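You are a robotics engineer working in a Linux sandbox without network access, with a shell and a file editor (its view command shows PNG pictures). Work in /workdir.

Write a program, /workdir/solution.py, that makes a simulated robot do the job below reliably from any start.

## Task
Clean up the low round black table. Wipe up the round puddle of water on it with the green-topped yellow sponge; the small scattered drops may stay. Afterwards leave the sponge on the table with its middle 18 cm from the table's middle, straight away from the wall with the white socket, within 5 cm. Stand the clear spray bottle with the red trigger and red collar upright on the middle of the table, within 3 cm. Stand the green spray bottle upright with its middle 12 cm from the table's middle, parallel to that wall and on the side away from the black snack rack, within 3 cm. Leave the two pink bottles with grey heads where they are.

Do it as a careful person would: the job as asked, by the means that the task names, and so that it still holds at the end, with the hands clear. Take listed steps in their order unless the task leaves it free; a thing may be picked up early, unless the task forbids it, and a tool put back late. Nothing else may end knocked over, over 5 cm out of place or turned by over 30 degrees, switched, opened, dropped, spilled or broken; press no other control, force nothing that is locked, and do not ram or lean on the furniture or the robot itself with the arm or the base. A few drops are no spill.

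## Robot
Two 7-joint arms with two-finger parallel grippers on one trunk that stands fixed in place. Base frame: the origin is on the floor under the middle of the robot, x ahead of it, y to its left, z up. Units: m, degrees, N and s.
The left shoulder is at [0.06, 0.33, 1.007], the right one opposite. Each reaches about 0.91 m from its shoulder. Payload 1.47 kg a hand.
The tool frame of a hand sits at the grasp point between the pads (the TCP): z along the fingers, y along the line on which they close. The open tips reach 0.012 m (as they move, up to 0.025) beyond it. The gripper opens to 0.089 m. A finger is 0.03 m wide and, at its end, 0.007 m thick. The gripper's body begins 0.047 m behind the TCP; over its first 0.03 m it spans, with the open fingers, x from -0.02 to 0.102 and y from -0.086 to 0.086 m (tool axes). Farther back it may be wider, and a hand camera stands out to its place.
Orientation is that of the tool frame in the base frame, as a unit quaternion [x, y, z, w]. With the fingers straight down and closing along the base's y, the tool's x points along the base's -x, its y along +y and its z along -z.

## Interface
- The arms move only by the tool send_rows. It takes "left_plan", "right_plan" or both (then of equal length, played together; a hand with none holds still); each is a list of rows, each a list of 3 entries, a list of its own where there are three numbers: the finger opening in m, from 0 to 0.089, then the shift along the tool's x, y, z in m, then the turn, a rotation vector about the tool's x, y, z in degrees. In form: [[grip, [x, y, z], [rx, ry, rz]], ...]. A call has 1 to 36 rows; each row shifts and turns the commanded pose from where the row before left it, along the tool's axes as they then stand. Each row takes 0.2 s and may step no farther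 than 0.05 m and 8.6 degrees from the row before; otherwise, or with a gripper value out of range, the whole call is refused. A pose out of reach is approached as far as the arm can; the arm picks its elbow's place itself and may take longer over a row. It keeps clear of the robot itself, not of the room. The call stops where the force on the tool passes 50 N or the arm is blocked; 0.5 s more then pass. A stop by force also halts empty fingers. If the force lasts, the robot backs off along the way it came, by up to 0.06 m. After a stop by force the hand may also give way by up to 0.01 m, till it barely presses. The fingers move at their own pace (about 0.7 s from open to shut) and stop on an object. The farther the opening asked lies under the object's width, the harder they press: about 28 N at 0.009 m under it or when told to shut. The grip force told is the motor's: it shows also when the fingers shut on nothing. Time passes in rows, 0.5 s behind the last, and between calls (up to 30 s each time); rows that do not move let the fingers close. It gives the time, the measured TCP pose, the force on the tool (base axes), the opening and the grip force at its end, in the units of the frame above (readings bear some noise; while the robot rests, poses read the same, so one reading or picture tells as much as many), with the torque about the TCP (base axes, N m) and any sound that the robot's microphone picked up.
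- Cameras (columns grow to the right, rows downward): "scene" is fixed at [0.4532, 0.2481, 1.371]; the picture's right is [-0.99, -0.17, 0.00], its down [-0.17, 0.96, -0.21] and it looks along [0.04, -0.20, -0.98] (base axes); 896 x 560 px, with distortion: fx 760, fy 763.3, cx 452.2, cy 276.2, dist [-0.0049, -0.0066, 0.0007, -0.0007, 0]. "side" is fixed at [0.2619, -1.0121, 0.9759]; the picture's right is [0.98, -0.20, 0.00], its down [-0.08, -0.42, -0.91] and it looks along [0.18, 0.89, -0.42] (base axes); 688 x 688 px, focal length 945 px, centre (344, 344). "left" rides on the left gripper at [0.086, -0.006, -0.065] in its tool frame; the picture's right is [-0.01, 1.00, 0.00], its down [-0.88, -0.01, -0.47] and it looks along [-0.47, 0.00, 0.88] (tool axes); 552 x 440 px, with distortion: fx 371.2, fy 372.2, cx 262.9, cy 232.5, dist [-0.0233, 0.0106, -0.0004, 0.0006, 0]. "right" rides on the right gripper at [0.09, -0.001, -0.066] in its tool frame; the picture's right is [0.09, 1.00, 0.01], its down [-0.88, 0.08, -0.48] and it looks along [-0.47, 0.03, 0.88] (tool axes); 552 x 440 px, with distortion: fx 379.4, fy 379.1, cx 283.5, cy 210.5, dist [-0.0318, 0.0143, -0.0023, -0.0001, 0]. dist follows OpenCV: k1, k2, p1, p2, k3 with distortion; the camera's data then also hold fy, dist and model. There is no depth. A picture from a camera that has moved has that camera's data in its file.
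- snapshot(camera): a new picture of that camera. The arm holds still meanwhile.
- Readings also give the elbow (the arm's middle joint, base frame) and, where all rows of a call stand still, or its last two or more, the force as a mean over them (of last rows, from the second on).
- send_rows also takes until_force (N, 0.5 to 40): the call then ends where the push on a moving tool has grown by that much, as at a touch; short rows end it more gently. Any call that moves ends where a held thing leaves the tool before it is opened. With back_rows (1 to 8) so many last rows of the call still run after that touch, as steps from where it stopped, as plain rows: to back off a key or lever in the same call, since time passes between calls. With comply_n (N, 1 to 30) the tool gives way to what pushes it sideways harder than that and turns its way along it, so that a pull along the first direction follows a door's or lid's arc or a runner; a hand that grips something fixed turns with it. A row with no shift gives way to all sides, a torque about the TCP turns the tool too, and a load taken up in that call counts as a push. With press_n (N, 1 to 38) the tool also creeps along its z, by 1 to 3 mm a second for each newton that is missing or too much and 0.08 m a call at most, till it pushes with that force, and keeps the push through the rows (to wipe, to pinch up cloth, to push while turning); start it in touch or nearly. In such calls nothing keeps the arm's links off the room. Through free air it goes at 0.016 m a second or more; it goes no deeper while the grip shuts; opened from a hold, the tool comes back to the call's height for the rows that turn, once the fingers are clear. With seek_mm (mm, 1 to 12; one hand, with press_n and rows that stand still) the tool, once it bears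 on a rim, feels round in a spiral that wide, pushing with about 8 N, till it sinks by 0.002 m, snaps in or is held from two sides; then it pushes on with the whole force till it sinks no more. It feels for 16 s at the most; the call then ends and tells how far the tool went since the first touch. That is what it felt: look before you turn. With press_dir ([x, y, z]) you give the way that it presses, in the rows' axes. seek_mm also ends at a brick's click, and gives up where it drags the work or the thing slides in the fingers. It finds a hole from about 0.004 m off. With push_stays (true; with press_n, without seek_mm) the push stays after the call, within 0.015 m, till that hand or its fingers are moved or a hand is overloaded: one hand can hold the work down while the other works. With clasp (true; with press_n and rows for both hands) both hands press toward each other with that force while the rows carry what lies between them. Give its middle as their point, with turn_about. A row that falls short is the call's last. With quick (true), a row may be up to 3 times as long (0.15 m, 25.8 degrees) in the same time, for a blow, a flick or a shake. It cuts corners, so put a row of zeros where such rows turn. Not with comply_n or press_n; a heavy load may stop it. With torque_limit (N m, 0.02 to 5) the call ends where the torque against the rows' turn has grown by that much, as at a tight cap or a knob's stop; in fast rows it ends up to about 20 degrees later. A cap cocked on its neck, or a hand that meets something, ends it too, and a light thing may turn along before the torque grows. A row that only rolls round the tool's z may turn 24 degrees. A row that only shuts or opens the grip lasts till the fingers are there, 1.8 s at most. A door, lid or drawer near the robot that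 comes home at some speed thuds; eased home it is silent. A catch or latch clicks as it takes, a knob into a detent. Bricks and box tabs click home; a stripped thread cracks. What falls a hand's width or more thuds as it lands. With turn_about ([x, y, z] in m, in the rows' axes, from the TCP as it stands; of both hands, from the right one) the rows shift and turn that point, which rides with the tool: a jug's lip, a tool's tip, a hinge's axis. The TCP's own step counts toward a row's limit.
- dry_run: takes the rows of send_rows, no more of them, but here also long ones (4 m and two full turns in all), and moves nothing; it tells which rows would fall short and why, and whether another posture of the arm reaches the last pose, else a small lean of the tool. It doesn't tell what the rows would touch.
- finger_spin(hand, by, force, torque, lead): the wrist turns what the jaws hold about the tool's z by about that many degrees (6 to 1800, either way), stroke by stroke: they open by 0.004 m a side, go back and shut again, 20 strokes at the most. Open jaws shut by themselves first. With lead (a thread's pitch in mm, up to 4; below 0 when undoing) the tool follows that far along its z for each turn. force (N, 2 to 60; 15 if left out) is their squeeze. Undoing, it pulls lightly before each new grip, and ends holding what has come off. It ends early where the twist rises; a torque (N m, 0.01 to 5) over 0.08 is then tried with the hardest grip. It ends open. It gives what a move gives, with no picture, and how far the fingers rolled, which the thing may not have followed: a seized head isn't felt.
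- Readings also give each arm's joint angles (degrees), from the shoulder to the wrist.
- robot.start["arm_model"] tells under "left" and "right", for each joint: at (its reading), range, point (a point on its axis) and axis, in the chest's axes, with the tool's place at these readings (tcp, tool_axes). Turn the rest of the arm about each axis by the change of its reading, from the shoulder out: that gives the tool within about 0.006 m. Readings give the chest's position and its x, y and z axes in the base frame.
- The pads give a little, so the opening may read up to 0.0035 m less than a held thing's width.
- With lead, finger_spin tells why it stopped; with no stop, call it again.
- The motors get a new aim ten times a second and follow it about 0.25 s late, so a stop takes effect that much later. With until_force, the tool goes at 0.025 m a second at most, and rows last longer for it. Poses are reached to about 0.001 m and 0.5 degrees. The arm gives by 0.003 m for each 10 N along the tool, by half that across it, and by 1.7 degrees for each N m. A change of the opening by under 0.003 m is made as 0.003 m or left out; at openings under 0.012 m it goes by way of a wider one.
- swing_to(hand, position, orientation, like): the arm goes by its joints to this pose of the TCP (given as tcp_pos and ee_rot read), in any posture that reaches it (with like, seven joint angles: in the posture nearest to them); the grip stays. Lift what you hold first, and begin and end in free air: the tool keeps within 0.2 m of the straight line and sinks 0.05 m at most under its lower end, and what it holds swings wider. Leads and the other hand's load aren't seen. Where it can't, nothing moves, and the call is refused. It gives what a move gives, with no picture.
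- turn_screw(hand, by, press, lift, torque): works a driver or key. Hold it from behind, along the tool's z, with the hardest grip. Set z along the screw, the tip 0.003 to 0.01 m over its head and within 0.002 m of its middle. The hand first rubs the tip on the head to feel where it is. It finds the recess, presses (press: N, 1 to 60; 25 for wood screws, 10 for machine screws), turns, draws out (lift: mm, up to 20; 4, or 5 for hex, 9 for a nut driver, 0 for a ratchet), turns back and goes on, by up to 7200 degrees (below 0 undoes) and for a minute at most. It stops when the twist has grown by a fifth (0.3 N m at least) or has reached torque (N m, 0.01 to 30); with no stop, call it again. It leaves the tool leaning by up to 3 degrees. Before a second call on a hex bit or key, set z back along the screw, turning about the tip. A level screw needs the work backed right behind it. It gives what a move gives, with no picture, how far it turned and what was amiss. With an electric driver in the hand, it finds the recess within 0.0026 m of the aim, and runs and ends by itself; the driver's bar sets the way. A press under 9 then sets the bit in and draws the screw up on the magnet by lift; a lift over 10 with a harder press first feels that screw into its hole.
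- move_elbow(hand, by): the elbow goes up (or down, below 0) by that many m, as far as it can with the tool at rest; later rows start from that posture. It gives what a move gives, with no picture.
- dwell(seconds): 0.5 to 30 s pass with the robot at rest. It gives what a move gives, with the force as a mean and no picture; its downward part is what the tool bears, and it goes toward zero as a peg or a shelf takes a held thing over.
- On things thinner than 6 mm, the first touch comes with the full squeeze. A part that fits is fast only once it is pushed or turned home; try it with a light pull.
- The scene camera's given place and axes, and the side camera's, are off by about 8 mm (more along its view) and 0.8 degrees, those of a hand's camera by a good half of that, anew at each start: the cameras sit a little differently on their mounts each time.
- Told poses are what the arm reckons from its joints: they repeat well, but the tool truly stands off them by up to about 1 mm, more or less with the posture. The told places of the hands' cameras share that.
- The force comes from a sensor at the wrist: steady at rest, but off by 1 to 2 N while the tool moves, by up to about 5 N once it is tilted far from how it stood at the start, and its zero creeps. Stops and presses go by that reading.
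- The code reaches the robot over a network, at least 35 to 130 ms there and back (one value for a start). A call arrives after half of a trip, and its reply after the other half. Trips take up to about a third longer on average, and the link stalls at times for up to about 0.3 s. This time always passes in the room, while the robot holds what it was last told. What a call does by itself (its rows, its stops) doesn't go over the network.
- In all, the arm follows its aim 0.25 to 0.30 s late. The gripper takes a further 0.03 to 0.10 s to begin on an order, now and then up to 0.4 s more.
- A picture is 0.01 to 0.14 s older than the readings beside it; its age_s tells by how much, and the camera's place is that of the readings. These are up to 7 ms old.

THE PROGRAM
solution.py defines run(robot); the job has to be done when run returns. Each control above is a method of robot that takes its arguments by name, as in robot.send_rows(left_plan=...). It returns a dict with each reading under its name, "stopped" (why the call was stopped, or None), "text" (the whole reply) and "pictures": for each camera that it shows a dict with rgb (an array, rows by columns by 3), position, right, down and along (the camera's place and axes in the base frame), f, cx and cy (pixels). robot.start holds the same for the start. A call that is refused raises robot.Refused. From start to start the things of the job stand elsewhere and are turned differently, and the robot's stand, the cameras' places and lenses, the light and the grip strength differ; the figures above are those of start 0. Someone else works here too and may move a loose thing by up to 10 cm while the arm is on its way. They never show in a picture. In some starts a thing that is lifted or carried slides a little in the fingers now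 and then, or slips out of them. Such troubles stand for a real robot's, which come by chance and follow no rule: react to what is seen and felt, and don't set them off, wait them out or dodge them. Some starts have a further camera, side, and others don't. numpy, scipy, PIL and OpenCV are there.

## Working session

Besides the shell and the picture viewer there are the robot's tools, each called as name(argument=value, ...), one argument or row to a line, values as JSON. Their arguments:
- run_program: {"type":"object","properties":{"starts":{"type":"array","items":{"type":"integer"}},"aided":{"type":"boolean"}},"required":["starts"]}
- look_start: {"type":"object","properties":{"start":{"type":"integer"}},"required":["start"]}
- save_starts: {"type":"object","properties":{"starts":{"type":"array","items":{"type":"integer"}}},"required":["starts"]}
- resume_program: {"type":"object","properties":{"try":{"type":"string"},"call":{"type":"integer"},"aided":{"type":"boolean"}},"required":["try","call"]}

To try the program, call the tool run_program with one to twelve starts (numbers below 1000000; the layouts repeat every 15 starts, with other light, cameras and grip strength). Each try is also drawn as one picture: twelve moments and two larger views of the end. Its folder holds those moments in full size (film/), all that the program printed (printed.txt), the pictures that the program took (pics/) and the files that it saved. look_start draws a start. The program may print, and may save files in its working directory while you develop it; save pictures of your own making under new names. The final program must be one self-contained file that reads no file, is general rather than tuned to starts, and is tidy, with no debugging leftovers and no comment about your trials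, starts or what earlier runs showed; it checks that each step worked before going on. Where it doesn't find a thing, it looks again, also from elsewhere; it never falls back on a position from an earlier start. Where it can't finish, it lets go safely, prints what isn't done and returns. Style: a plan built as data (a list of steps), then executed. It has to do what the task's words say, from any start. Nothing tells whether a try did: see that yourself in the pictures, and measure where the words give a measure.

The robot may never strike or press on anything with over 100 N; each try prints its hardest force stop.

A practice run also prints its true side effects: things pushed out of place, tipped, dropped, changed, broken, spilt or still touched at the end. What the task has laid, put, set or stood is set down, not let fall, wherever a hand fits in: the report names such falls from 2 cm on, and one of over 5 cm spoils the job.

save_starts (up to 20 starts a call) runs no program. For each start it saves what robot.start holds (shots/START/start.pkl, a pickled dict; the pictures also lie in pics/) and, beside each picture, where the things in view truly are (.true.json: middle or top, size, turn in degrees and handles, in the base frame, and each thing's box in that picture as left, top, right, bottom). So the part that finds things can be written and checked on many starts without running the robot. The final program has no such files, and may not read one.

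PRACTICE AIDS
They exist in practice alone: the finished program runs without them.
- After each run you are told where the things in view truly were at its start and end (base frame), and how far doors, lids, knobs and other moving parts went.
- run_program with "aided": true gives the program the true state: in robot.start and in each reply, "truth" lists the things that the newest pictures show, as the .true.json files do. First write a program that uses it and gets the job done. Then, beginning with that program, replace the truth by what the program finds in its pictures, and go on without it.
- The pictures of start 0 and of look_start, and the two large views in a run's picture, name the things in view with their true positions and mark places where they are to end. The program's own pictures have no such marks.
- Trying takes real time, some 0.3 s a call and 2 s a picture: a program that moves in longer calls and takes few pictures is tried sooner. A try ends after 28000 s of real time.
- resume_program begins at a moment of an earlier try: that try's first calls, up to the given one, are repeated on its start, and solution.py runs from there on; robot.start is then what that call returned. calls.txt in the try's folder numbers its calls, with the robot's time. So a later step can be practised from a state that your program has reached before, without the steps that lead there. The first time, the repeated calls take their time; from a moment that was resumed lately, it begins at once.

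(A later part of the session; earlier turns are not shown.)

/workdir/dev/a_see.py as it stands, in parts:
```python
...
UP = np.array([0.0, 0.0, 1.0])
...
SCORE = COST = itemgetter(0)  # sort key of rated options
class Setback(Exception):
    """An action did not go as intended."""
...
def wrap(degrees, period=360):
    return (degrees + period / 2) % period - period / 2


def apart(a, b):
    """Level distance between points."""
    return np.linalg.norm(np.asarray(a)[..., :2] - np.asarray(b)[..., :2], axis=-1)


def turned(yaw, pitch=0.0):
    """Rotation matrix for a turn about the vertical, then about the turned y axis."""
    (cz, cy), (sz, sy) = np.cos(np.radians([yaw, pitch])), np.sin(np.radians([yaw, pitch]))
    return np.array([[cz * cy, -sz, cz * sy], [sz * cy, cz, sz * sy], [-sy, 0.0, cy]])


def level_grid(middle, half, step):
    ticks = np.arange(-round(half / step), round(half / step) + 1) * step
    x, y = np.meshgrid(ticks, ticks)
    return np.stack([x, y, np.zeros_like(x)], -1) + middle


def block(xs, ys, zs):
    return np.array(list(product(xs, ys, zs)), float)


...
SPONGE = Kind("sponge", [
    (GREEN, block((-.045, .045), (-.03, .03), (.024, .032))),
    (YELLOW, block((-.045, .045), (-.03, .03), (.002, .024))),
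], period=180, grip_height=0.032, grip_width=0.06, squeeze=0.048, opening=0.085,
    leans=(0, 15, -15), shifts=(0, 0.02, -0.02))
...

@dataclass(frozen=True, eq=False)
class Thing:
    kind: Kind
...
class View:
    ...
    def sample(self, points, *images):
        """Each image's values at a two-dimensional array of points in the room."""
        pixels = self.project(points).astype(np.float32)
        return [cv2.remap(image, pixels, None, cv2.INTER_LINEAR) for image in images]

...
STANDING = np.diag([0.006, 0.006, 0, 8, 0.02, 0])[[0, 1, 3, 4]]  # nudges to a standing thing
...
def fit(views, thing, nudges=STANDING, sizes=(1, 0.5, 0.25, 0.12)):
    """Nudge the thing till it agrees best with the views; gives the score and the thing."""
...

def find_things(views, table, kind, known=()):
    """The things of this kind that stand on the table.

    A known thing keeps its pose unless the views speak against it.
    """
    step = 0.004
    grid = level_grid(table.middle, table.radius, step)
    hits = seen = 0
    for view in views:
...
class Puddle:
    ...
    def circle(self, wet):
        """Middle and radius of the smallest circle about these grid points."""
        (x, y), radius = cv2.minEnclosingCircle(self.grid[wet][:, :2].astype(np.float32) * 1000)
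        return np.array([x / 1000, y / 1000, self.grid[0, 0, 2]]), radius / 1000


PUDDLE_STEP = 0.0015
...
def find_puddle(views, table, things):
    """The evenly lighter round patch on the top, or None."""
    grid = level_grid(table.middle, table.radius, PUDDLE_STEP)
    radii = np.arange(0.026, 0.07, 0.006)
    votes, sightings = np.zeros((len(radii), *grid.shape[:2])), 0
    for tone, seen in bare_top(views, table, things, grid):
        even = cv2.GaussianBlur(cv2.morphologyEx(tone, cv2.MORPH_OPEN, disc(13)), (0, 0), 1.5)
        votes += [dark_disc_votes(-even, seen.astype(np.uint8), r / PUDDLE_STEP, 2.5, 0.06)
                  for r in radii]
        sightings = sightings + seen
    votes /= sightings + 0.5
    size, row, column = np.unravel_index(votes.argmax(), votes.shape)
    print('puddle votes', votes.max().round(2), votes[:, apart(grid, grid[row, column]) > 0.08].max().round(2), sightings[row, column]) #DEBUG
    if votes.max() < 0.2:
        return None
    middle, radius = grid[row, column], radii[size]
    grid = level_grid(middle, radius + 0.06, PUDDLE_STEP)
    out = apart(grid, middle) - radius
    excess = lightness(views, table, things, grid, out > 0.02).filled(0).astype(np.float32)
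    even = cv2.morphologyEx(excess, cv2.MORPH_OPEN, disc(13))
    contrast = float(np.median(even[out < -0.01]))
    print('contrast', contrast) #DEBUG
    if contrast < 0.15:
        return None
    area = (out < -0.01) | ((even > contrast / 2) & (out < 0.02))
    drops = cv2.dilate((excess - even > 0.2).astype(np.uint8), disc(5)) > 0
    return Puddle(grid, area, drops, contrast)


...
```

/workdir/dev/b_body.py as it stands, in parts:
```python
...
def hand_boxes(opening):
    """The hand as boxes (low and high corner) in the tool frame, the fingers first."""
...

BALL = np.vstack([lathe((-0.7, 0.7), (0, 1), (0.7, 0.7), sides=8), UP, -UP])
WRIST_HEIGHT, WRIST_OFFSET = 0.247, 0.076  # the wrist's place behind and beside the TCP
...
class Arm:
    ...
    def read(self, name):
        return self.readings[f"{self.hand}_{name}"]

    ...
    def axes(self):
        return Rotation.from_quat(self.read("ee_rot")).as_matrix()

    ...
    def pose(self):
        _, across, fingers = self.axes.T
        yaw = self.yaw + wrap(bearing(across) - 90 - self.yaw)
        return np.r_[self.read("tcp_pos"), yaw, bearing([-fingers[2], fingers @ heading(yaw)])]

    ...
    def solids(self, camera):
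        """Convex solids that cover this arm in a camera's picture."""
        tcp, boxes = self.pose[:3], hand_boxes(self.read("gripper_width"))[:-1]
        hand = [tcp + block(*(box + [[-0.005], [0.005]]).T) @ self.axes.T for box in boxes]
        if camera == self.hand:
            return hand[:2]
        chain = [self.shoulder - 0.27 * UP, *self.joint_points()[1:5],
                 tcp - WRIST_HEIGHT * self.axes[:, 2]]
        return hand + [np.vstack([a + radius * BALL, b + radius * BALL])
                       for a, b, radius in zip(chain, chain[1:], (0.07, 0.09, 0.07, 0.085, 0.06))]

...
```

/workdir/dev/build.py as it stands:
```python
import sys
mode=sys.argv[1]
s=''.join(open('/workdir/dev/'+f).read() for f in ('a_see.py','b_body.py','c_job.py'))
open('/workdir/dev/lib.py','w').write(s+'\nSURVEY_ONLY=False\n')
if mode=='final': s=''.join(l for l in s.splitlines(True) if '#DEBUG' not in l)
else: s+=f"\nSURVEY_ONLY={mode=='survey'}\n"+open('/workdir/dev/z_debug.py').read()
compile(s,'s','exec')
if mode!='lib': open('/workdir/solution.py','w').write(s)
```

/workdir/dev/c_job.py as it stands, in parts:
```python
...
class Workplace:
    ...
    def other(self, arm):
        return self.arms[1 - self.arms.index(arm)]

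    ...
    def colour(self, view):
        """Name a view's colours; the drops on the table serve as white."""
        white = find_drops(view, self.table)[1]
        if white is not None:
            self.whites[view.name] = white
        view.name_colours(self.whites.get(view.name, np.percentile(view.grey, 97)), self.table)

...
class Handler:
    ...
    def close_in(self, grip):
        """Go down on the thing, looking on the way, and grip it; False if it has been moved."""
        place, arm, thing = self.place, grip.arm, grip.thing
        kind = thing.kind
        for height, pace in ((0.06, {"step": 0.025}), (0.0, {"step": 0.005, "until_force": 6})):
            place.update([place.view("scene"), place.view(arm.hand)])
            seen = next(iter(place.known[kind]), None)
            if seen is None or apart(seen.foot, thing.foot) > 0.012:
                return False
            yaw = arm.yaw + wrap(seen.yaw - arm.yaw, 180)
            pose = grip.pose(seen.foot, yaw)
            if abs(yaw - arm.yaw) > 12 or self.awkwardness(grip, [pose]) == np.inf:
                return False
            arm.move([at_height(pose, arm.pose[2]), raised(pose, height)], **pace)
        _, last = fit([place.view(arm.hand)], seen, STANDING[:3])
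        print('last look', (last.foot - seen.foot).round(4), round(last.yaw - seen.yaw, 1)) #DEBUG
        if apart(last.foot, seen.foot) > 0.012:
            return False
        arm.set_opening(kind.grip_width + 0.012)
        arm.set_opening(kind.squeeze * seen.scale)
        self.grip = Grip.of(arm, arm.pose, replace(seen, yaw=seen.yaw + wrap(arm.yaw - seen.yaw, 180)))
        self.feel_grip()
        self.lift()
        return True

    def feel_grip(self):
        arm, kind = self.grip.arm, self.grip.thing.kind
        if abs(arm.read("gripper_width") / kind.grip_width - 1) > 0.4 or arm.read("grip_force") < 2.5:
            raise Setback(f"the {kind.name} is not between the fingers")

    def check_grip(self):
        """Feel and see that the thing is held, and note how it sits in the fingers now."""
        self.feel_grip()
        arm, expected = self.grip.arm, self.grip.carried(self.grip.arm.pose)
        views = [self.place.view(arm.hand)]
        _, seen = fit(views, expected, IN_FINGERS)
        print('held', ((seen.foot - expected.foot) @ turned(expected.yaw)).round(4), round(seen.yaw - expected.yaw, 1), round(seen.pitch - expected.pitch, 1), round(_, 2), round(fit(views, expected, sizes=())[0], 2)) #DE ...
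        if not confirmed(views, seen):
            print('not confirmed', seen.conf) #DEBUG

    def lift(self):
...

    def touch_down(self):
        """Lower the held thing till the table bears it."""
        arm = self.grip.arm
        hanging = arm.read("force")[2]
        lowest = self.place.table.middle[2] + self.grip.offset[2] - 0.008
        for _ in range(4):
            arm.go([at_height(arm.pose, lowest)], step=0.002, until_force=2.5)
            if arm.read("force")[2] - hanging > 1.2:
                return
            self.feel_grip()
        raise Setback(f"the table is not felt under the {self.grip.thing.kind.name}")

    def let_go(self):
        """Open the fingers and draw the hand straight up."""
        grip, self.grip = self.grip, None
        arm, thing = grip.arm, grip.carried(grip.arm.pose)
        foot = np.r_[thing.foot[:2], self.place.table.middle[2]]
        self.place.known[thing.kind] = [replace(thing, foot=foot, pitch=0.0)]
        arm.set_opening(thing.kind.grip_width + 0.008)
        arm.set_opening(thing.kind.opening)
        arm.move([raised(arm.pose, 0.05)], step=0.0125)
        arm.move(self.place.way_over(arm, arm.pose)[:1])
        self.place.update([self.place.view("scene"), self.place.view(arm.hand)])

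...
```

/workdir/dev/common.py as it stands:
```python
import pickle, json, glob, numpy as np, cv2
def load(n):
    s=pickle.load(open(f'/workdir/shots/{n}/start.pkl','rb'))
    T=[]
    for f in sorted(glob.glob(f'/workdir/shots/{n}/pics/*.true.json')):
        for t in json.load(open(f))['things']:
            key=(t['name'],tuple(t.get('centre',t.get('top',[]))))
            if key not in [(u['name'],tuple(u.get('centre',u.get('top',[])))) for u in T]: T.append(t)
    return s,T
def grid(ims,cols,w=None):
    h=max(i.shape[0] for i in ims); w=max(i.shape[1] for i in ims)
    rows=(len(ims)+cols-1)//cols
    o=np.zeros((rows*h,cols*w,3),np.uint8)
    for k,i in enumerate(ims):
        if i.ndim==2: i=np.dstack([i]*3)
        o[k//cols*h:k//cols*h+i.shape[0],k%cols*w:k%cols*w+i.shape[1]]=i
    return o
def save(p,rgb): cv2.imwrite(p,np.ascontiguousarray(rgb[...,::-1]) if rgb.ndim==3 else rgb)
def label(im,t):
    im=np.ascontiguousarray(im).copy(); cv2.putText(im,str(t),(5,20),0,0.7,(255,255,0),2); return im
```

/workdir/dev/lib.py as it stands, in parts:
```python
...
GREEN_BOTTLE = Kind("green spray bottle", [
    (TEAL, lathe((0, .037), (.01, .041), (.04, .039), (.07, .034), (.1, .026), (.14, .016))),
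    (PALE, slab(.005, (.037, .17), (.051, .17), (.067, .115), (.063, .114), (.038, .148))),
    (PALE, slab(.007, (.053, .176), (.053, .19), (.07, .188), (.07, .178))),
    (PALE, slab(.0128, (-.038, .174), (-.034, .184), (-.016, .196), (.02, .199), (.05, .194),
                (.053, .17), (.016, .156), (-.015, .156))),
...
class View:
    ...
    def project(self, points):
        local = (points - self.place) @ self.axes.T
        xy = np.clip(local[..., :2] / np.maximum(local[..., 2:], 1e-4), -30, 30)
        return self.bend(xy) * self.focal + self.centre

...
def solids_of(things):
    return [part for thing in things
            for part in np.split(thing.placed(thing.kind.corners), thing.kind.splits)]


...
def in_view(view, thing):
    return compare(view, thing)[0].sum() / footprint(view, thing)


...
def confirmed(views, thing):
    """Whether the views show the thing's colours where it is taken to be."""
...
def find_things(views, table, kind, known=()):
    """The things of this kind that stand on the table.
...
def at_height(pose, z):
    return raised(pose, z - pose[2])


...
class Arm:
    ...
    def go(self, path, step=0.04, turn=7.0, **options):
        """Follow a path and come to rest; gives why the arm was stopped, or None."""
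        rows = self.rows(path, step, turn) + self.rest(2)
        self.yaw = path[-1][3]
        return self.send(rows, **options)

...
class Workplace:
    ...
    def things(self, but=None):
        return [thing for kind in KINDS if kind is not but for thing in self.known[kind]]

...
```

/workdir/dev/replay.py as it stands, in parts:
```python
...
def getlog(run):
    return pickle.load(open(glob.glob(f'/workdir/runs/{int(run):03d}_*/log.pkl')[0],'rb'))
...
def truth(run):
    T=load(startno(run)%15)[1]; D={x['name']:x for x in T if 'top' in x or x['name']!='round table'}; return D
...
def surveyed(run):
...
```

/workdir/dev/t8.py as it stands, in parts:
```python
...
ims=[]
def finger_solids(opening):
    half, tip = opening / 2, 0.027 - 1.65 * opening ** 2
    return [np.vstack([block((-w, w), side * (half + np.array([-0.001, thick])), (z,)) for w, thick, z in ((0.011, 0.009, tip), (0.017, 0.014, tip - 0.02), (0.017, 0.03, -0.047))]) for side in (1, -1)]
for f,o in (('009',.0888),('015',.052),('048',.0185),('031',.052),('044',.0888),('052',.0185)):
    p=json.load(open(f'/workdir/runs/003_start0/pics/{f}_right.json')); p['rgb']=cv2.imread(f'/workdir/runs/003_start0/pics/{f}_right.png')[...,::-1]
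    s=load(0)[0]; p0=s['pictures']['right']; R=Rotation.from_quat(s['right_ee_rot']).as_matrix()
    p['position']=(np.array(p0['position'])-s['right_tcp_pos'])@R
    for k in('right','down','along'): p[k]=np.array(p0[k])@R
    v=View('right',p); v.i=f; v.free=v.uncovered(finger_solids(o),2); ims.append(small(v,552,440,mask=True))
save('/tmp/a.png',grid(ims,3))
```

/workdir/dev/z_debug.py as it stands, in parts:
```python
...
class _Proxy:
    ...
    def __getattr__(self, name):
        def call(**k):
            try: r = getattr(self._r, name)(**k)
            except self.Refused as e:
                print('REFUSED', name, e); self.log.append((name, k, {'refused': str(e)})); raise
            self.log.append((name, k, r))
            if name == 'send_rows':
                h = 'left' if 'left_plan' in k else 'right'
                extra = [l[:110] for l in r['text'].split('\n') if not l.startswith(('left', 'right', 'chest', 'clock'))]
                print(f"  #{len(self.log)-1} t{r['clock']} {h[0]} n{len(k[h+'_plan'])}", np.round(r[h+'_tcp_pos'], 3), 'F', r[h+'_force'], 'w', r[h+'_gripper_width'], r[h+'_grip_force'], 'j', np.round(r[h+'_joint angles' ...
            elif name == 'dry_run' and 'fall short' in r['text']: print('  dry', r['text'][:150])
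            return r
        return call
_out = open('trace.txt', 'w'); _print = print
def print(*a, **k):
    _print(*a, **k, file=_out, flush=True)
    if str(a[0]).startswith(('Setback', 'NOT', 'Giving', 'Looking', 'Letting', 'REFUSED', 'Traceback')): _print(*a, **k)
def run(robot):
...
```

View /tmp/a.png

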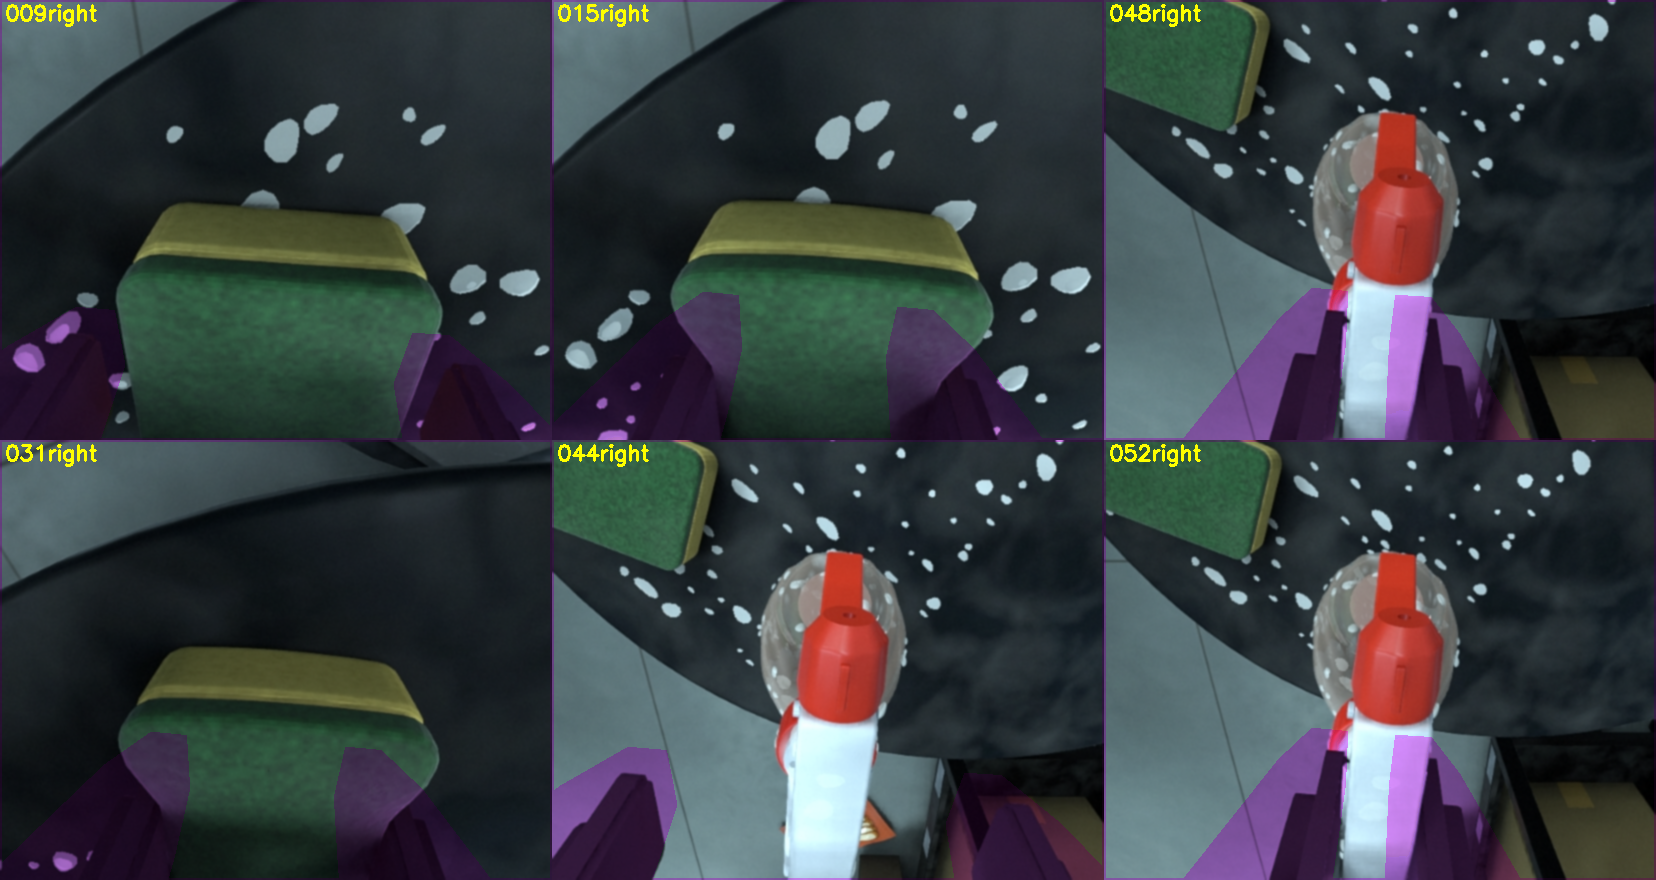

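```bash
cd /workdir/dev && python3 - <<'E'
import re
b=open('b_body.py').read()
b=b.replace('''BALL = np.vstack(''','''def finger_solids(opening):
    """The tapering fingers in the tool frame; their tips come forward as they close."""
    tip = 0.027 - 1.65 * opening ** 2
    sections = ((0.011, 0.009, tip), (0.017, 0.014, tip - 0.02), (0.017, 0.03, -0.047))
    return [np.vstack([block((-wide, wide), side * (opening / 2 + np.array([0, thick])), (z,))
                       for wide, thick, z in sections]) for side in (1, -1)]


BALL = np.vstack(''')
b=b.replace('''        tcp, boxes = self.pose[:3], hand_boxes(self.read("gripper_width"))[:-1]
        hand = [tcp + block(*(box + [[-0.005], [0.005]]).T) @ self.axes.T for box in boxes]
        if camera == self.hand:
            return hand[:2]
''','''        tcp, opening = self.pose[:3], self.read("gripper_width")
        if camera == self.hand:
            return [tcp + finger @ self.axes.T for finger in finger_solids(opening)]
        hand = [tcp + block(*(box + [[-0.005], [0.005]]).T) @ self.axes.T
                for box in hand_boxes(opening)[:-1]]
''')
open('b_body.py','w').write(b)
a=open('a_see.py').read()
a=a.replace('''        sightings = sightings + seen
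    votes /= sightings + 0.5
''','''        sightings = sightings + seen.astype(float)
    votes *= (sightings > 0) / (cv2.GaussianBlur(sightings, (0, 0), 0.03 / PUDDLE_STEP) + 0.5)
''')
open('a_see.py','w').write(a)
E
python3 build.py debug; cat > t7.py <<'E'
from replay import *
P,V,S=surveyed(5)
p=find_puddle(S,P.table,P.things()); print(p.circle(p.area), p.area.sum())
print({k:v for k,v in truth(5).items() if 'spill' in k or 'pudd' in k or 'sock' in k})
E
python3 t7.py
```

```text
puddle votes 0.53 0.42 4.0
contrast 0.5613993406295776
(array([ 0.4197, -0.1019,  0.2924]), 0.04569473648071289) 2480
{}
```

run_program(
  starts=[1],
  aided=true,
)

```text
start 1: the program ran to its end; ended at 189 s after 129 calls; force stops 0; side effects: none; picture: runs/006_start1/film.png
truly, at the start (base frame, m): sponge middle [0.527, -0.204, 0.308]; round table top [0.566, 0.062, 0.291], turned -38.0 degrees; green spray bottle middle [0.305, 0.032, 0.362], turned -43.0 degrees; clear spray bottle middle [0.691, -0.166, 0.361], turned -39.0 degrees; pink bottle's nozzle middle [0.585, 0.326, 0.468], turned to 90.0 degrees (shut 0.0, open 90.0); pink-collared spray head middle [0.622, 0.297, 0.389], turned -38.0 degrees; trigger middle [0.593, 0.32, 0.436], turned to -0.0 degrees (shut 0.0, open 20.0); clear bottle's nozzle middle [0.649, -0.131, 0.468], turned to 90.0 degrees (shut 0.0, open 90.0); trigger middle [0.656, -0.137, 0.436], turned to -0.0 degrees (shut 0.0, open 20.0); pink spray bottle middle [0.628, 0.292, 0.361], turned -38.0 degrees; pink bottle's nozzle middle [0.742, 0.202, 0.468], turned to 90.0 degrees (shut 0.0, open 90.0); red-collared spray head middle [0.685, -0.16, 0.389], turned -39.0 degrees; hooded spray head middle [0.3,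 0.037, 0.395], turned -43.0 degrees; trigger middle [0.75, 0.196, 0.436], turned to -0.0 degrees (shut 0.0, open 20.0); green bottle's nozzle middle [0.261, 0.072, 0.474], turned to 90.0 degrees (shut 0.0, open 90.0); trigger middle [0.268, 0.066, 0.44], turned to -0.0 degrees (shut 0.0, open 20.0)
truly, at the end (base frame, m): sponge middle [0.452, -0.074, 0.308]; round table top [0.566, 0.062, 0.291], turned -38.0 degrees; green spray bottle middle [0.476, 0.136, 0.362], turned -43.0 degrees; clear spray bottle middle [0.564, 0.06, 0.361], turned 6.0 degrees; pink bottle's nozzle middle [0.585, 0.326, 0.468], turned to 90.0 degrees (shut 0.0, open 90.0); trigger middle [0.593, 0.32, 0.436], turned to -0.0 degrees (shut 0.0, open 20.0); green bottle's nozzle middle [0.432, 0.177, 0.474], turned to 90.0 degrees (shut 0.0, open 90.0); pink-collared spray head middle [0.622, 0.297, 0.389], turned -38.0 degrees; trigger middle [0.44, 0.171, 0.44], turned to -0.0 degrees (shut 0.0, open 20.0)
truly, parts that move: pink bottle's nozzle turns from 0 (shut) to 90 (open) degrees: 90 at the start, 90 to 90 on the way, 90 at the end; trigger turns from 0 (shut) to 20 (open) degrees: -0 at the start, -0 to -0 on the way, -0 at the end; clear bottle's nozzle turns from 0 (shut) to 90 (open) degrees: 90 at the start, 90 to 90 on the way, 90 at the end; trigger turns from 0 (shut) to 20 (open) degrees: -0 at the start, -0 to -0 on the way, -0 at the end; pink bottle's nozzle turns from 0 (shut) to 90 (open) degrees: 90 at the start, 90 to 90 on the way, 90 at the end; trigger turns from 0 (shut) to 20 (open) degrees: -0 at the start, -0 to -0 on the way, -0 at the end; green bottle's nozzle turns from 0 (shut) to 90 (open) degrees: 90 at the start, 90 to 90 on the way, 90 at the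 end; trigger turns from 0 (shut) to 20 (open) degrees: -0 at the start, -0 to -0 on the way, -0 at the end
Letting go: the table is not felt under the clear spray bottle.
```

```bash
cd /workdir/runs/006_start1 && cut -c1-230 trace.txt
```

```text
  #1 t2.1 l n7 [0.497 0.198 0.727] F [-0.1, -0.4, -0.1] w 0.0889 0.0 j [ -20   30   34  129  -34   30 -139] 
  #2 t3.9 r n6 [ 0.464 -0.196  0.727] F [-0.3, 0.0, -0.4] w 0.0889 0.1 j [ -24   27   38  136  -38   28 -134] 
  #6 t9.3 l n14 [0.328 0.556 0.624] F [0.2, -0.1, 0.1] w 0.0889 0.0 j [ -49   36    1  144  -42    0 -127] 
  #8 t12.4 r n12 [ 0.363 -0.506  0.625] F [0.0, -0.1, -0.3] w 0.0889 0.1 j [ -45   36    4  142  -56    3 -135] 
  #11 t17.8 l n18 [ 0.322 -0.043  0.643] F [0.2, 1.2, 0.3] w 0.0889 0.2 j [100  50 -34 121  15  27 -76] 
  #14 t20.2 l n8 [ 0.508 -0.06   0.645] F [0.2, -0.1, 0.1] w 0.0889 0.1 j [ 58  56 -19  92  27  36 -96] 
  #17 t25.1 l n20 [0.328 0.556 0.624] F [0.0, 0.1, 0.3] w 0.0889 0.0 j [ -34   36    1  145   34   -1 -157] 
  #19 t29.9 r n15 [ 0.476 -0.169  0.645] F [0.0, 0.4, 0.0] w 0.0889 0.1 j [  31   47  -25  134  -57  -34 -151] 
  #22 t34.2 r n17 [0.48  0.15  0.646] F [0.1, 0.2, 0.0] w 0.0889 0.2 j [ 46  61   3  79  -4  40 -84] 
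  #25 t39.1 r n20 [ 0.366 -0.506  0.627] F [-0.4, 0.0, 0.1] w 0.0889 0.1 j [ -32   35   -1  147  -19   -2 -120] 
puddle votes 0.52 0.41 4.0
contrast 0.5621037483215332
grasp right [ 0.526 -0.204  0.325  6.     0.   ] -> [ 0.455 -0.1    0.325  6.     0.   ] cost -0.22 fails 0
  #28 t48.8 r n15 [ 0.527 -0.204  0.592] F [-0.1, -0.1, 0.0] w 0.0848 0.2 j [   0   51   11  116  -32   16 -147] 
  #31 t53.0 r n12 [ 0.526 -0.205  0.384] F [-0.2, 0.0, -0.1] w 0.0848 0.0 j [   6   89    5   84  -35    8 -146] 
  #34 t57.5 r n15 [ 0.525 -0.203  0.325] F [-0.1, 0.1, -0.2] w 0.0848 0.1 j [   7  102    6   68  -32   11 -149] 
last look [-0. -0.  0.] 1.0
  #36 t59.2 r n3 [ 0.525 -0.203  0.325] F [-0.1, 0.1, 0.0] w 0.072 0.0 j [   7  102    6   68  -32   11 -149] 
  #37 t60.6 r n3 [ 0.526 -0.203  0.327] F [-0.7, -0.4, 3.2] w 0.0512 6.2 j [   7  102    6   69  -32   11 -149] 
  #38 t62.5 r n6 [ 0.525 -0.204  0.343] F [0.1, 0.2, -0.1] w 0.0507 4.9 j [   6   98    6   74  -32   10 -149] 
held [ 0.      0.0023 -0.0038] 0.5 0.0 0.81 0.71
  #42 t66.5 r n12 [ 0.457 -0.099  0.345] F [0.0, 0.0, -0.3] w 0.0507 4.8 j [  23   96    3   80  -30    5 -133] 
held [ 0.0006  0.0027 -0.005 ] 2.0 -0.5 0.8 0.69
  #44 t69.5 r n16 [ 0.457 -0.098  0.329] F [-0.1, -0.1, 1.2] w 0.0507 5.7 j [  24   99    3   76  -30    6 -133] ['stopped in row 11 (right hand): the force on the tool changed by as much as was asked; the commanded pose now ']
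  #45 t75.5 r n27 [ 0.42  -0.104  0.325] F [-1.3, -2.2, 5.1] w 0.0512 5.7 j [  27   98    0   82  -33    0 -126] 
  #46 t77.4 r n6 [ 0.42  -0.102  0.341] F [-0.1, 0.2, -0.1] w 0.0507 4.7 j [  27   94   -1   86  -34   -1 -125] 
held [ 0.      0.0023 -0.005 ] 2.5 0.0 0.74 0.63
  #50 t82.0 r n15 [ 0.552 -0.211  0.345] F [0.1, 0.2, -0.3] w 0.0507 4.8 j [   2  100    9   67  -38   16 -149] 
held [-0.0001  0.0037 -0.005 ] 4.0 0.0 0.74 0.64
wet 0 of 2470
  #55 t86.8 r n15 [ 0.45  -0.077  0.345] F [-0.2, 0.0, -0.3] w 0.0507 4.5 j [  25   96    4   79  -33    6 -129] 
held [-0.      0.0027 -0.0044] 2.1 0.0 0.74 0.63
  #57 t89.7 r n15 [ 0.451 -0.076  0.33 ] F [-0.1, 0.3, 1.0] w 0.0507 4.6 j [  25  100    4   74  -33    7 -129] ['stopped in row 10 (right hand): the force on the tool changed by as much as was asked; the commanded pose now ']
  #58 t91.2 r n3 [ 0.45  -0.076  0.329] F [0.0, 0.1, -0.3] w 0.0681 0.1 j [  25  100    4   74  -33    7 -129] 
  #59 t92.6 r n3 [ 0.45  -0.076  0.329] F [-0.2, 0.1, 0.1] w 0.0848 0.2 j [  25  100    4   74  -33    7 -129] 
  #60 t94.5 r n6 [ 0.451 -0.077  0.379] F [0.2, 0.3, -0.1] w 0.0848 0.0 j [  25   89    3   87  -35    5 -126] 
  #61 t96.7 r n8 [ 0.45  -0.077  0.592] F [-0.1, 0.2, -0.3] w 0.0848 0.1 j [  19   50    9  120  -35   13 -126] 
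grasp right [  0.692  -0.167   0.472 -39.04   10.   ] -> [ 0.565  0.061  0.472  5.96  10.   ] cost 0.58 fails 0
  #65 t102.1 r n10 [ 0.693 -0.167  0.591] F [-0.1, 0.1, 0.1] w 0.0699 0.1 j [  15   69    1   75  -18   31 -111] 
  #68 t104.9 r n6 [ 0.692 -0.168  0.532] F [0.2, 0.6, 0.4] w 0.0699 0.0 j [  15   80    1   66  -18   30 -110] 
  #71 t109.6 r n15 [ 0.693 -0.166  0.472] F [-0.1, 0.0, -0.3] w 0.0699 0.1 j [  15   93    2   51  -18   31 -111] 
last look [ 0.0022 -0.0009  0.    ] 0.0
  #73 t111.4 r n3 [ 0.693 -0.166  0.472] F [0.0, 0.0, 0.0] w 0.0307 0.0 j [  15   93    2   51  -18   31 -111] 
  #74 t112.9 r n3 [ 0.693 -0.166  0.472] F [-0.2, 0.4, -0.1] w 0.0185 28.5 j [  15   92    2   51  -18   31 -111] 
  #75 t114.8 r n6 [ 0.692 -0.167  0.49 ] F [-0.2, 0.2, -0.8] w 0.0185 28.2 j [  15   88    2   56  -18   31 -111] 
held [-0.0013 -0.0015  0.0125] 0.0 0.0 0.52 0.42
  #79 t120.4 r n21 [0.566 0.062 0.489] F [0.1, 0.4, -0.6] w 0.0185 28.2 j [  33   85    7   66  -30   24 -127] 
held [-0.     -0.0019  0.0088] 0.0 -0.5 0.87 0.64
  #81 t123.5 r n15 [0.566 0.062 0.472] F [0.0, 0.2, -0.4] w 0.0185 27.9 j [  33   88    7   62  -30   24 -127] ['stopped in row 11 (right hand): the force on the tool changed by as much as was asked; the commanded pose now ']
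  #82 t124.7 r n6 [0.566 0.062 0.472] F [0.4, 0.3, 0.3] w 0.0185 27.6 j [  33   88    7   62  -30   24 -127] ['stopped in row 3 (right hand): the force on the tool changed by as much as was asked; the commanded pose now l']
  #83 t125.8 r n6 [0.566 0.062 0.472] F [0.1, 0.2, 0.5] w 0.0185 28.1 j [  33   88    7   62  -30   24 -127] ['stopped in row 3 (right hand): the force on the tool changed by as much as was asked; the commanded pose now l']
  #84 t126.9 r n6 [0.566 0.062 0.472] F [-0.1, 0.7, -0.3] w 0.0185 27.6 j [  33   88    7   62  -30   24 -127] ['stopped in row 2 (right hand): the force on the tool changed by as much as was asked; the commanded pose now l']
Letting go: the table is not felt under the clear spray bottle.
  #85 t128.3 r n3 [0.566 0.062 0.472] F [-0.3, 0.5, -0.5] w 0.0268 0.0 j [  33   88    7   62  -30   24 -127] 
  #86 t129.9 r n3 [0.566 0.062 0.472] F [-0.1, 0.5, 0.0] w 0.0697 0.0 j [  33   88    7   62  -30   24 -127] 
  #87 t131.8 r n6 [0.566 0.062 0.522] F [0.0, 0.3, -0.3] w 0.0699 0.0 j [  32   78    8   72  -31   23 -126] 
  #88 t133.2 r n4 [0.565 0.062 0.592] F [0.1, 0.0, -0.2] w 0.0699 0.1 j [  30   66    9   83  -31   26 -125] 
grasp right [  0.305   0.033   0.477 -42.      0.   ] -> [  0.473   0.138   0.477 -42.      0.   ] cost -0.49 fails 0
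  #92 t139.1 r n11 [0.305 0.034 0.592] F [-0.2, 0.4, 0.1] w 0.0749 0.0 j [ 51  47   3 127 -15   7 -70] 
  #95 t142.7 r n6 [0.305 0.034 0.537] F [-0.2, 0.3, 0.1] w 0.0749 0.1 j [ 53  57   0 121 -16   2 -69] 
  #98 t145.4 r n5 [0.304 0.034 0.591] F [0.0, 0.3, 0.0] w 0.0749 0.1 j [ 51  47   3 127 -16   7 -69] 
  #100 t149.6 r n17 [ 0.364 -0.506  0.632] F [-0.1, 0.2, 0.2] w 0.0749 0.1 j [ -45   35    5  143  -54    3 -126] 
grasp left [  0.303   0.033   0.474 136.96    0.   ] -> [  0.473   0.138   0.474 136.96    0.   ] cost -0.36 fails 0
  #103 t155.5 l n17 [0.303 0.033 0.591] F [0.3, 0.0, 0.4] w 0.0749 0.1 j [  17   67   46  116   96  -42 -102] 
  #106 t158.3 l n6 [0.304 0.033 0.534] F [0.2, 0.2, 0.3] w 0.0749 0.1 j [ 22  74  40 111  90 -39 -98] 
  #109 t163.0 l n16 [0.302 0.033 0.474] F [0.1, 0.1, 0.0] w 0.0749 0.1 j [ 25  83  37 103  85 -36 -96] 
last look [ 0.0011 -0.001   0.    ] 1.0
  #111 t164.8 l n3 [0.302 0.033 0.474] F [0.1, 0.0, -0.1] w 0.0369 0.0 j [ 25  83  37 103  85 -36 -96] 
  #112 t166.3 l n3 [0.302 0.033 0.474] F [0.2, 0.0, -0.2] w 0.0252 28.4 j [ 25  83  36 103  84 -36 -95] 
  #113 t168.1 l n6 [0.303 0.034 0.493] F [0.2, 0.0, -0.9] w 0.0252 28.2 j [ 24  80  37 106  85 -37 -95] 
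held [-0.0032 -0.      0.0007] -1.0 0.0 0.35 0.29
  #117 t173.1 l n17 [0.472 0.138 0.492] F [0.6, 0.2, -0.8] w 0.0252 28.1 j [   2   89   42   78  104  -43 -150] 
held [-0.005   0.0004  0.0038] 0.0 0.0 0.44 0.37
  #119 t176.0 l n15 [0.472 0.137 0.474] F [0.4, -0.1, 0.1] w 0.0247 27.9 j [   3   92   41   75  104  -43 -150] ['stopped in row 10 (left hand): the force on the tool changed by as much as was asked; the commanded pose now l']
  #120 t177.1 l n7 [0.472 0.137 0.474] F [0.2, -0.1, 0.4] w 0.0247 28.0 j [   3   92   41   75  104  -43 -150] ['stopped in row 3 (left hand): the force on the tool changed by as much as was asked; the commanded pose now li']
  #121 t178.6 l n3 [0.472 0.137 0.474] F [0.3, 0.0, 0.2] w 0.0328 0.2 j [   3   92   41   75  104  -43 -150] 
  #122 t180.2 l n3 [0.472 0.137 0.474] F [0.3, -0.1, 0.3] w 0.0749 0.0 j [   3   92   41   75  104  -43 -150] 
  #123 t182.0 l n6 [0.472 0.137 0.524] F [0.0, 0.2, 0.2] w 0.0749 0.0 j [   0   84   43   85  105  -44 -147] 
  #124 t183.5 l n4 [0.472 0.137 0.592] F [0.3, -0.2, 0.1] w 0.0749 0.1 j [  -3   75   47   92  109  -48 -148] 
  #128 t188.6 l n15 [0.328 0.555 0.631] F [0.3, 0.1, 0.4] w 0.0749 0.1 j [ -63   48   34  126  112  -27 -136] 
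Done: wipe up the puddle with the sponge.
Done: leave the sponge 18 cm from the middle, away from the wall.
Done: stand the clear spray bottle on the middle.
Done: stand the green spray bottle 12 cm from the middle, away from the rack.
END cpu 29 table (array([0.5647, 0.061 , 0.2917]), 0.3513) wall {'foot': array([0.81622512, 0.36074311, 0.        ]), 'facing': 50.0, 'score': 1.3527897372841835, 'socket': (1.5400473, -0.46399999999999975, 0.19200000000000006), '
END sponge [ 0.451 -0.074  0.292] 6 1.042
END clear spray bottle [0.564 0.06  0.292] 185 0.99
END green spray bottle [0.476 0.136 0.292] 137 0.997
END pink bottle [0.629 0.292 0.292] 142 0.99
END pink bottle [0.787 0.168 0.292] 142 0.995
```

View /workdir/runs/006_start1/film.png

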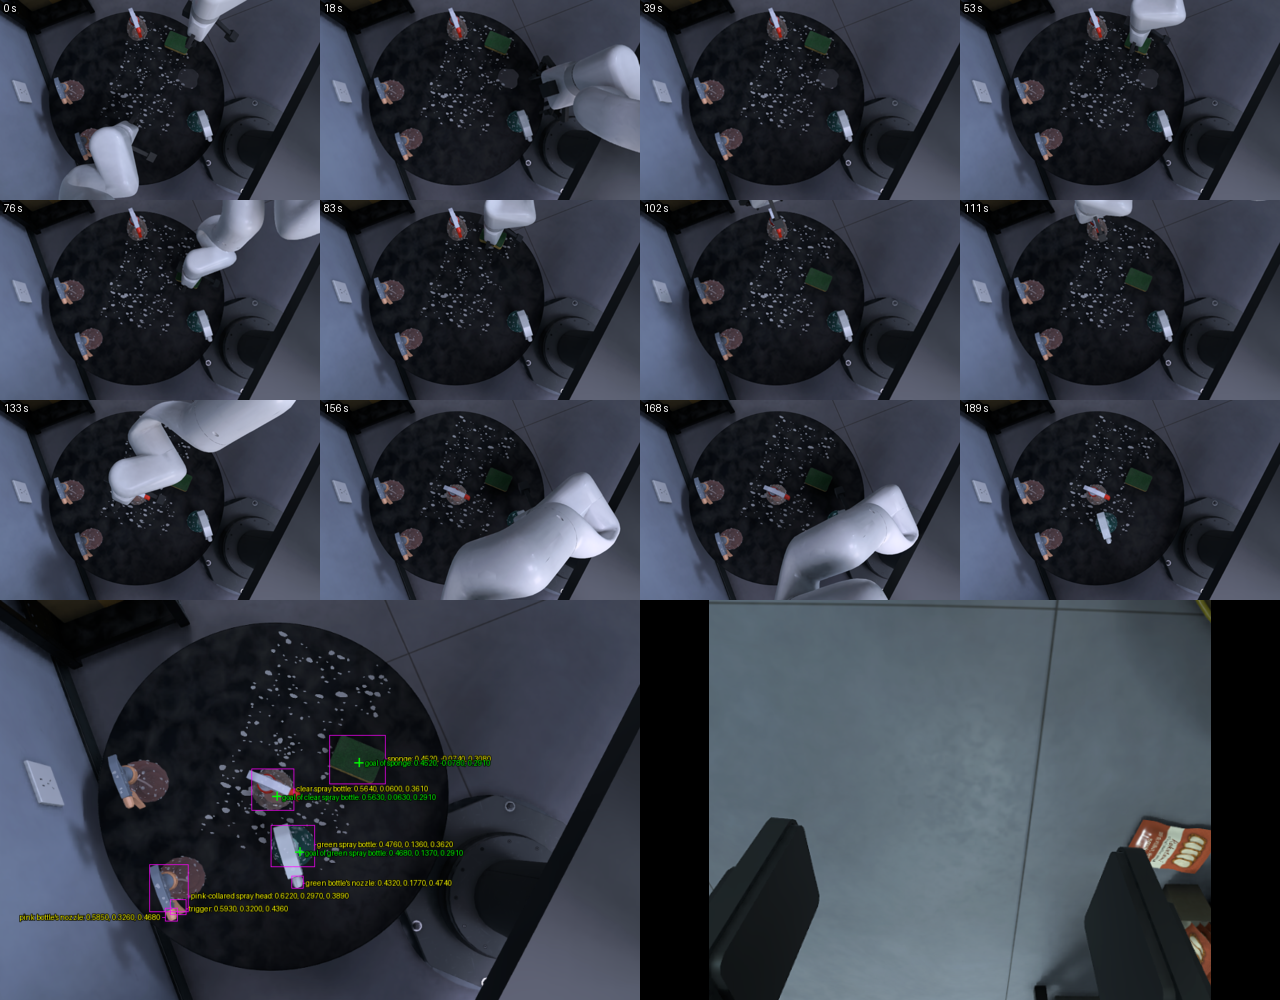

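```bash
cd /workdir/dev && cat >> replay.py <<'E'
PAL=np.array([[0,0,0],[255,255,255],[130,130,130],[255,170,190],[255,170,90],[255,0,0],[255,255,0],[0,200,0],[0,190,190],[80,0,80]],np.uint8)
def draw(v,things,cls=False):
    im=np.ascontiguousarray(PAL[v.colours] if cls else v.rgb.astype(np.uint8))
    for s in solids_of(things): cv2.polylines(im,[cv2.convexHull((v.project(s)*16).astype(np.int32))],True,(60,120,255),1,cv2.LINE_AA,4)
    return label(im,f'{v.i}{v.name}')
def crop(v,im,p,w=552,h=440,z=2):
    c=v.project(p); M=np.array([[z,0,w/2-z*c[0]],[0,z,h/2-z*c[1]]],float); return label(cv2.warpAffine(im,M,(w,h)),f'{v.i}{v.name}')
E
cat > t7.py <<'E'
from replay import *
P,V,S=surveyed(6)
W=[v for v in V if v.i in(96,97)]
g=P.known[GREEN_BOTTLE][0]
print(find_things(W,P.table,GREEN_BOTTLE,[g]), confirmed(W,g), g.conf, [in_view(v,g) for v in W])
ims=[]
for c in (0,1):
  for v in W+[v for v in V if v.i in(110,)]:
    im=draw(v,[g],c); ims.append(crop(v,im,g.foot) if v.name=='scene' else im)
save('/tmp/a.png',cv2.resize(grid(ims,3),None,fx=.75,fy=.75,interpolation=cv2.INTER_AREA))
E
python3 t7.py
```

```text
[] True [0.84, 0.8] [0.0, 0.8371144180344223]
```

View /tmp/a.png

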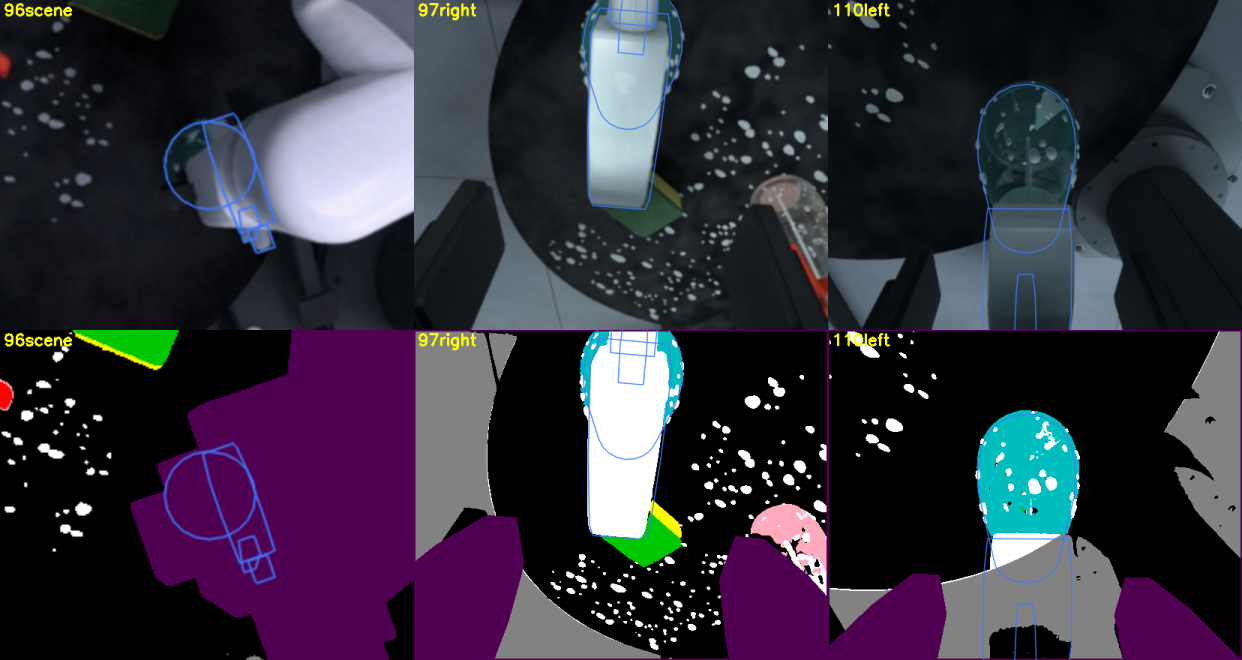

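```bash
cd /workdir/dev && python3 - <<'E'
a=open('a_see.py').read()
i=a.index('def find_things('); j=a.index('@dataclass(frozen=True, eq=False)\nclass Puddle')
a=a[:i]+'''def colour_spots(views, table, colour):
    """The few spots on the table over which the views show the most of a colour."""
    step = 0.004
    grid = level_grid(table.middle, table.radius, step)
    hits, seen = np.sum([view.sample(grid + 0.03 * UP, np.float32(view.colours == colour), view.free)
                         for view in views], axis=0)
    share = cv2.GaussianBlur(hits / np.maximum(seen, 1), (0, 0), 0.02 / step)
    share[apart(grid, table.middle) > table.radius] = 0
    spots = []
    while share.max() > 0.2 and len(spots) < 5:
        spots.append(grid.reshape(-1, 3)[share.argmax()])
        share[apart(grid, spots[-1]) < 0.07] = 0
    return spots


def find_things(views, table, kind, known=()):
    """The things of this kind that stand on the table.

    A known thing keeps its pose unless the views speak against it.
    """
    searches = [[Thing(kind, spot, yaw) for yaw in range(0, kind.period, 20)]
                for spot in colour_spots(views, table, kind.colours[0])]
    found = []
    for guesses in searches + [[old] for old in known]:
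        near = [view for view in views if in_view(view, guesses[0]) > 0.15]
        tries = sorted((fit(near, guess, STANDING[:2], (1,)) for guess in guesses), key=SCORE)
        score, thing = max((fit(near, start) for _, start in tries[-3:]), key=SCORE)
        for old in known:
            if apart(old.foot, thing.foot) < 0.03 and fit(near, old, sizes=())[0] > score - 0.04:
                thing = old
        if confirmed(near, thing):
            found.append((score / len(near), thing))
    hidden = [old for old in known if all(in_view(view, old) < 0.55 for view in views)]
    things = []
    for thing in [thing for _, thing in sorted(found, key=SCORE, reverse=True)] + hidden:
        if all(apart(thing.foot, other.foot) > 0.06 for other in things):
            things.append(thing)
    return things[:kind.count]


'''+a[j:]
open('a_see.py','w').write(a)
c=open('c_job.py').read()
i=c.index('    def touch_down('); j=c.index('    def let_go(')
c=c[:i]+'''    def touch_down(self):
        """Lower the held thing gently till it is stopped twice at one height: the table bears it."""
        arm = self.grip.arm
        lowest = at_height(arm.pose, self.place.table.middle[2] + self.grip.offset[2] - 0.012)
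        for _ in range(6):
            before = arm.pose[2]
            stopped = arm.go([lowest], step=0.002, until_force=2.5)
            self.feel_grip()
            if stopped and before - arm.pose[2] < 0.0015:
                return
        raise Setback(f"the table is not felt under the {self.grip.thing.kind.name}")

'''+c[j:]
c=c.replace('''        if not confirmed(views, seen):
            print('not confirmed', seen.conf) #DEBUG
''','''        TRUTH(expected) #DEBUG
        if not confirmed(views, seen):
            print('not confirmed', seen.conf) #DEBUG
''')
c=c.replace('''        if apart(last.foot, seen.foot) > 0.012:''','''        TRUTH(seen) #DEBUG
        if apart(last.foot, seen.foot) > 0.012:''')
open('c_job.py','w').write(c)
z=open('z_debug.py').read()
z=z.replace("            if name == 'send_rows':","""            for t in (r.get('truth') or []) if name == 'snapshot' else []:
                if t['name'] in ('sponge', 'clear spray bottle', 'green spray bottle'):
                    o = _T.get(t['name']); _T[t['name']] = t
                    if o and apart(o['centre'], t['centre']) > 0.005 and min(apart(t['centre'], a.pose) + (a.read('grip_force') < 2) for a in PLACE.arms) > 0.04: print('MOVED', t['name'], o['centre'], t['centre'], 'call', len(self.log) - 1)
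            if name == 'send_rows':""")
z=z.replace("_out = open(","""_T = {}
def TRUTH(x):
    t = _T.get(x.kind.name)
    if t: print('   truth', ((np.array(t['centre']) - x.foot - UP * (0.0165 if x.kind is SPONGE else 0.0705)) @ turned(x.yaw)).round(4), {k: v for k, v in t.items() if 'tilt' in k or 'lean' in k}, round(wrap(t.get('turn', t.get('yaw', 0)) - x.yaw, 180)))
_out = open(""")
z=z.replace("'Traceback')","'Traceback', 'MOVED')").replace("l[:110]","l[:80]")
open('z_debug.py','w').write(z)
E
python3 -c "
from replay import *
log=getlog(6); print([t for t in log[110][2]['truth'] if t['name']=='green spray bottle'],[t for t in log[39][2]['truth'] if t['name']=='sponge'])"
```

```text
[{'name': 'green spray bottle', 'centre': [0.305, 0.032, 0.362], 'size': [0.083, 0.083, 0.142], 'yaw': -43.0, 'tilt': 0, 'foot_top_z': [0.291, 0.433]}] [{'name': 'sponge', 'centre': [0.527, -0.203, 0.321], 'corners': [[0.567, -0.167, 0.308], [0.48, -0.177, 0.309], [0.487, -0.238, 0.308], [0.574, -0.229, 0.307]], 'top_z': 0.338}]
```

```bash
cd /workdir/dev && python3 build.py debug
```

```text
(no output)
```

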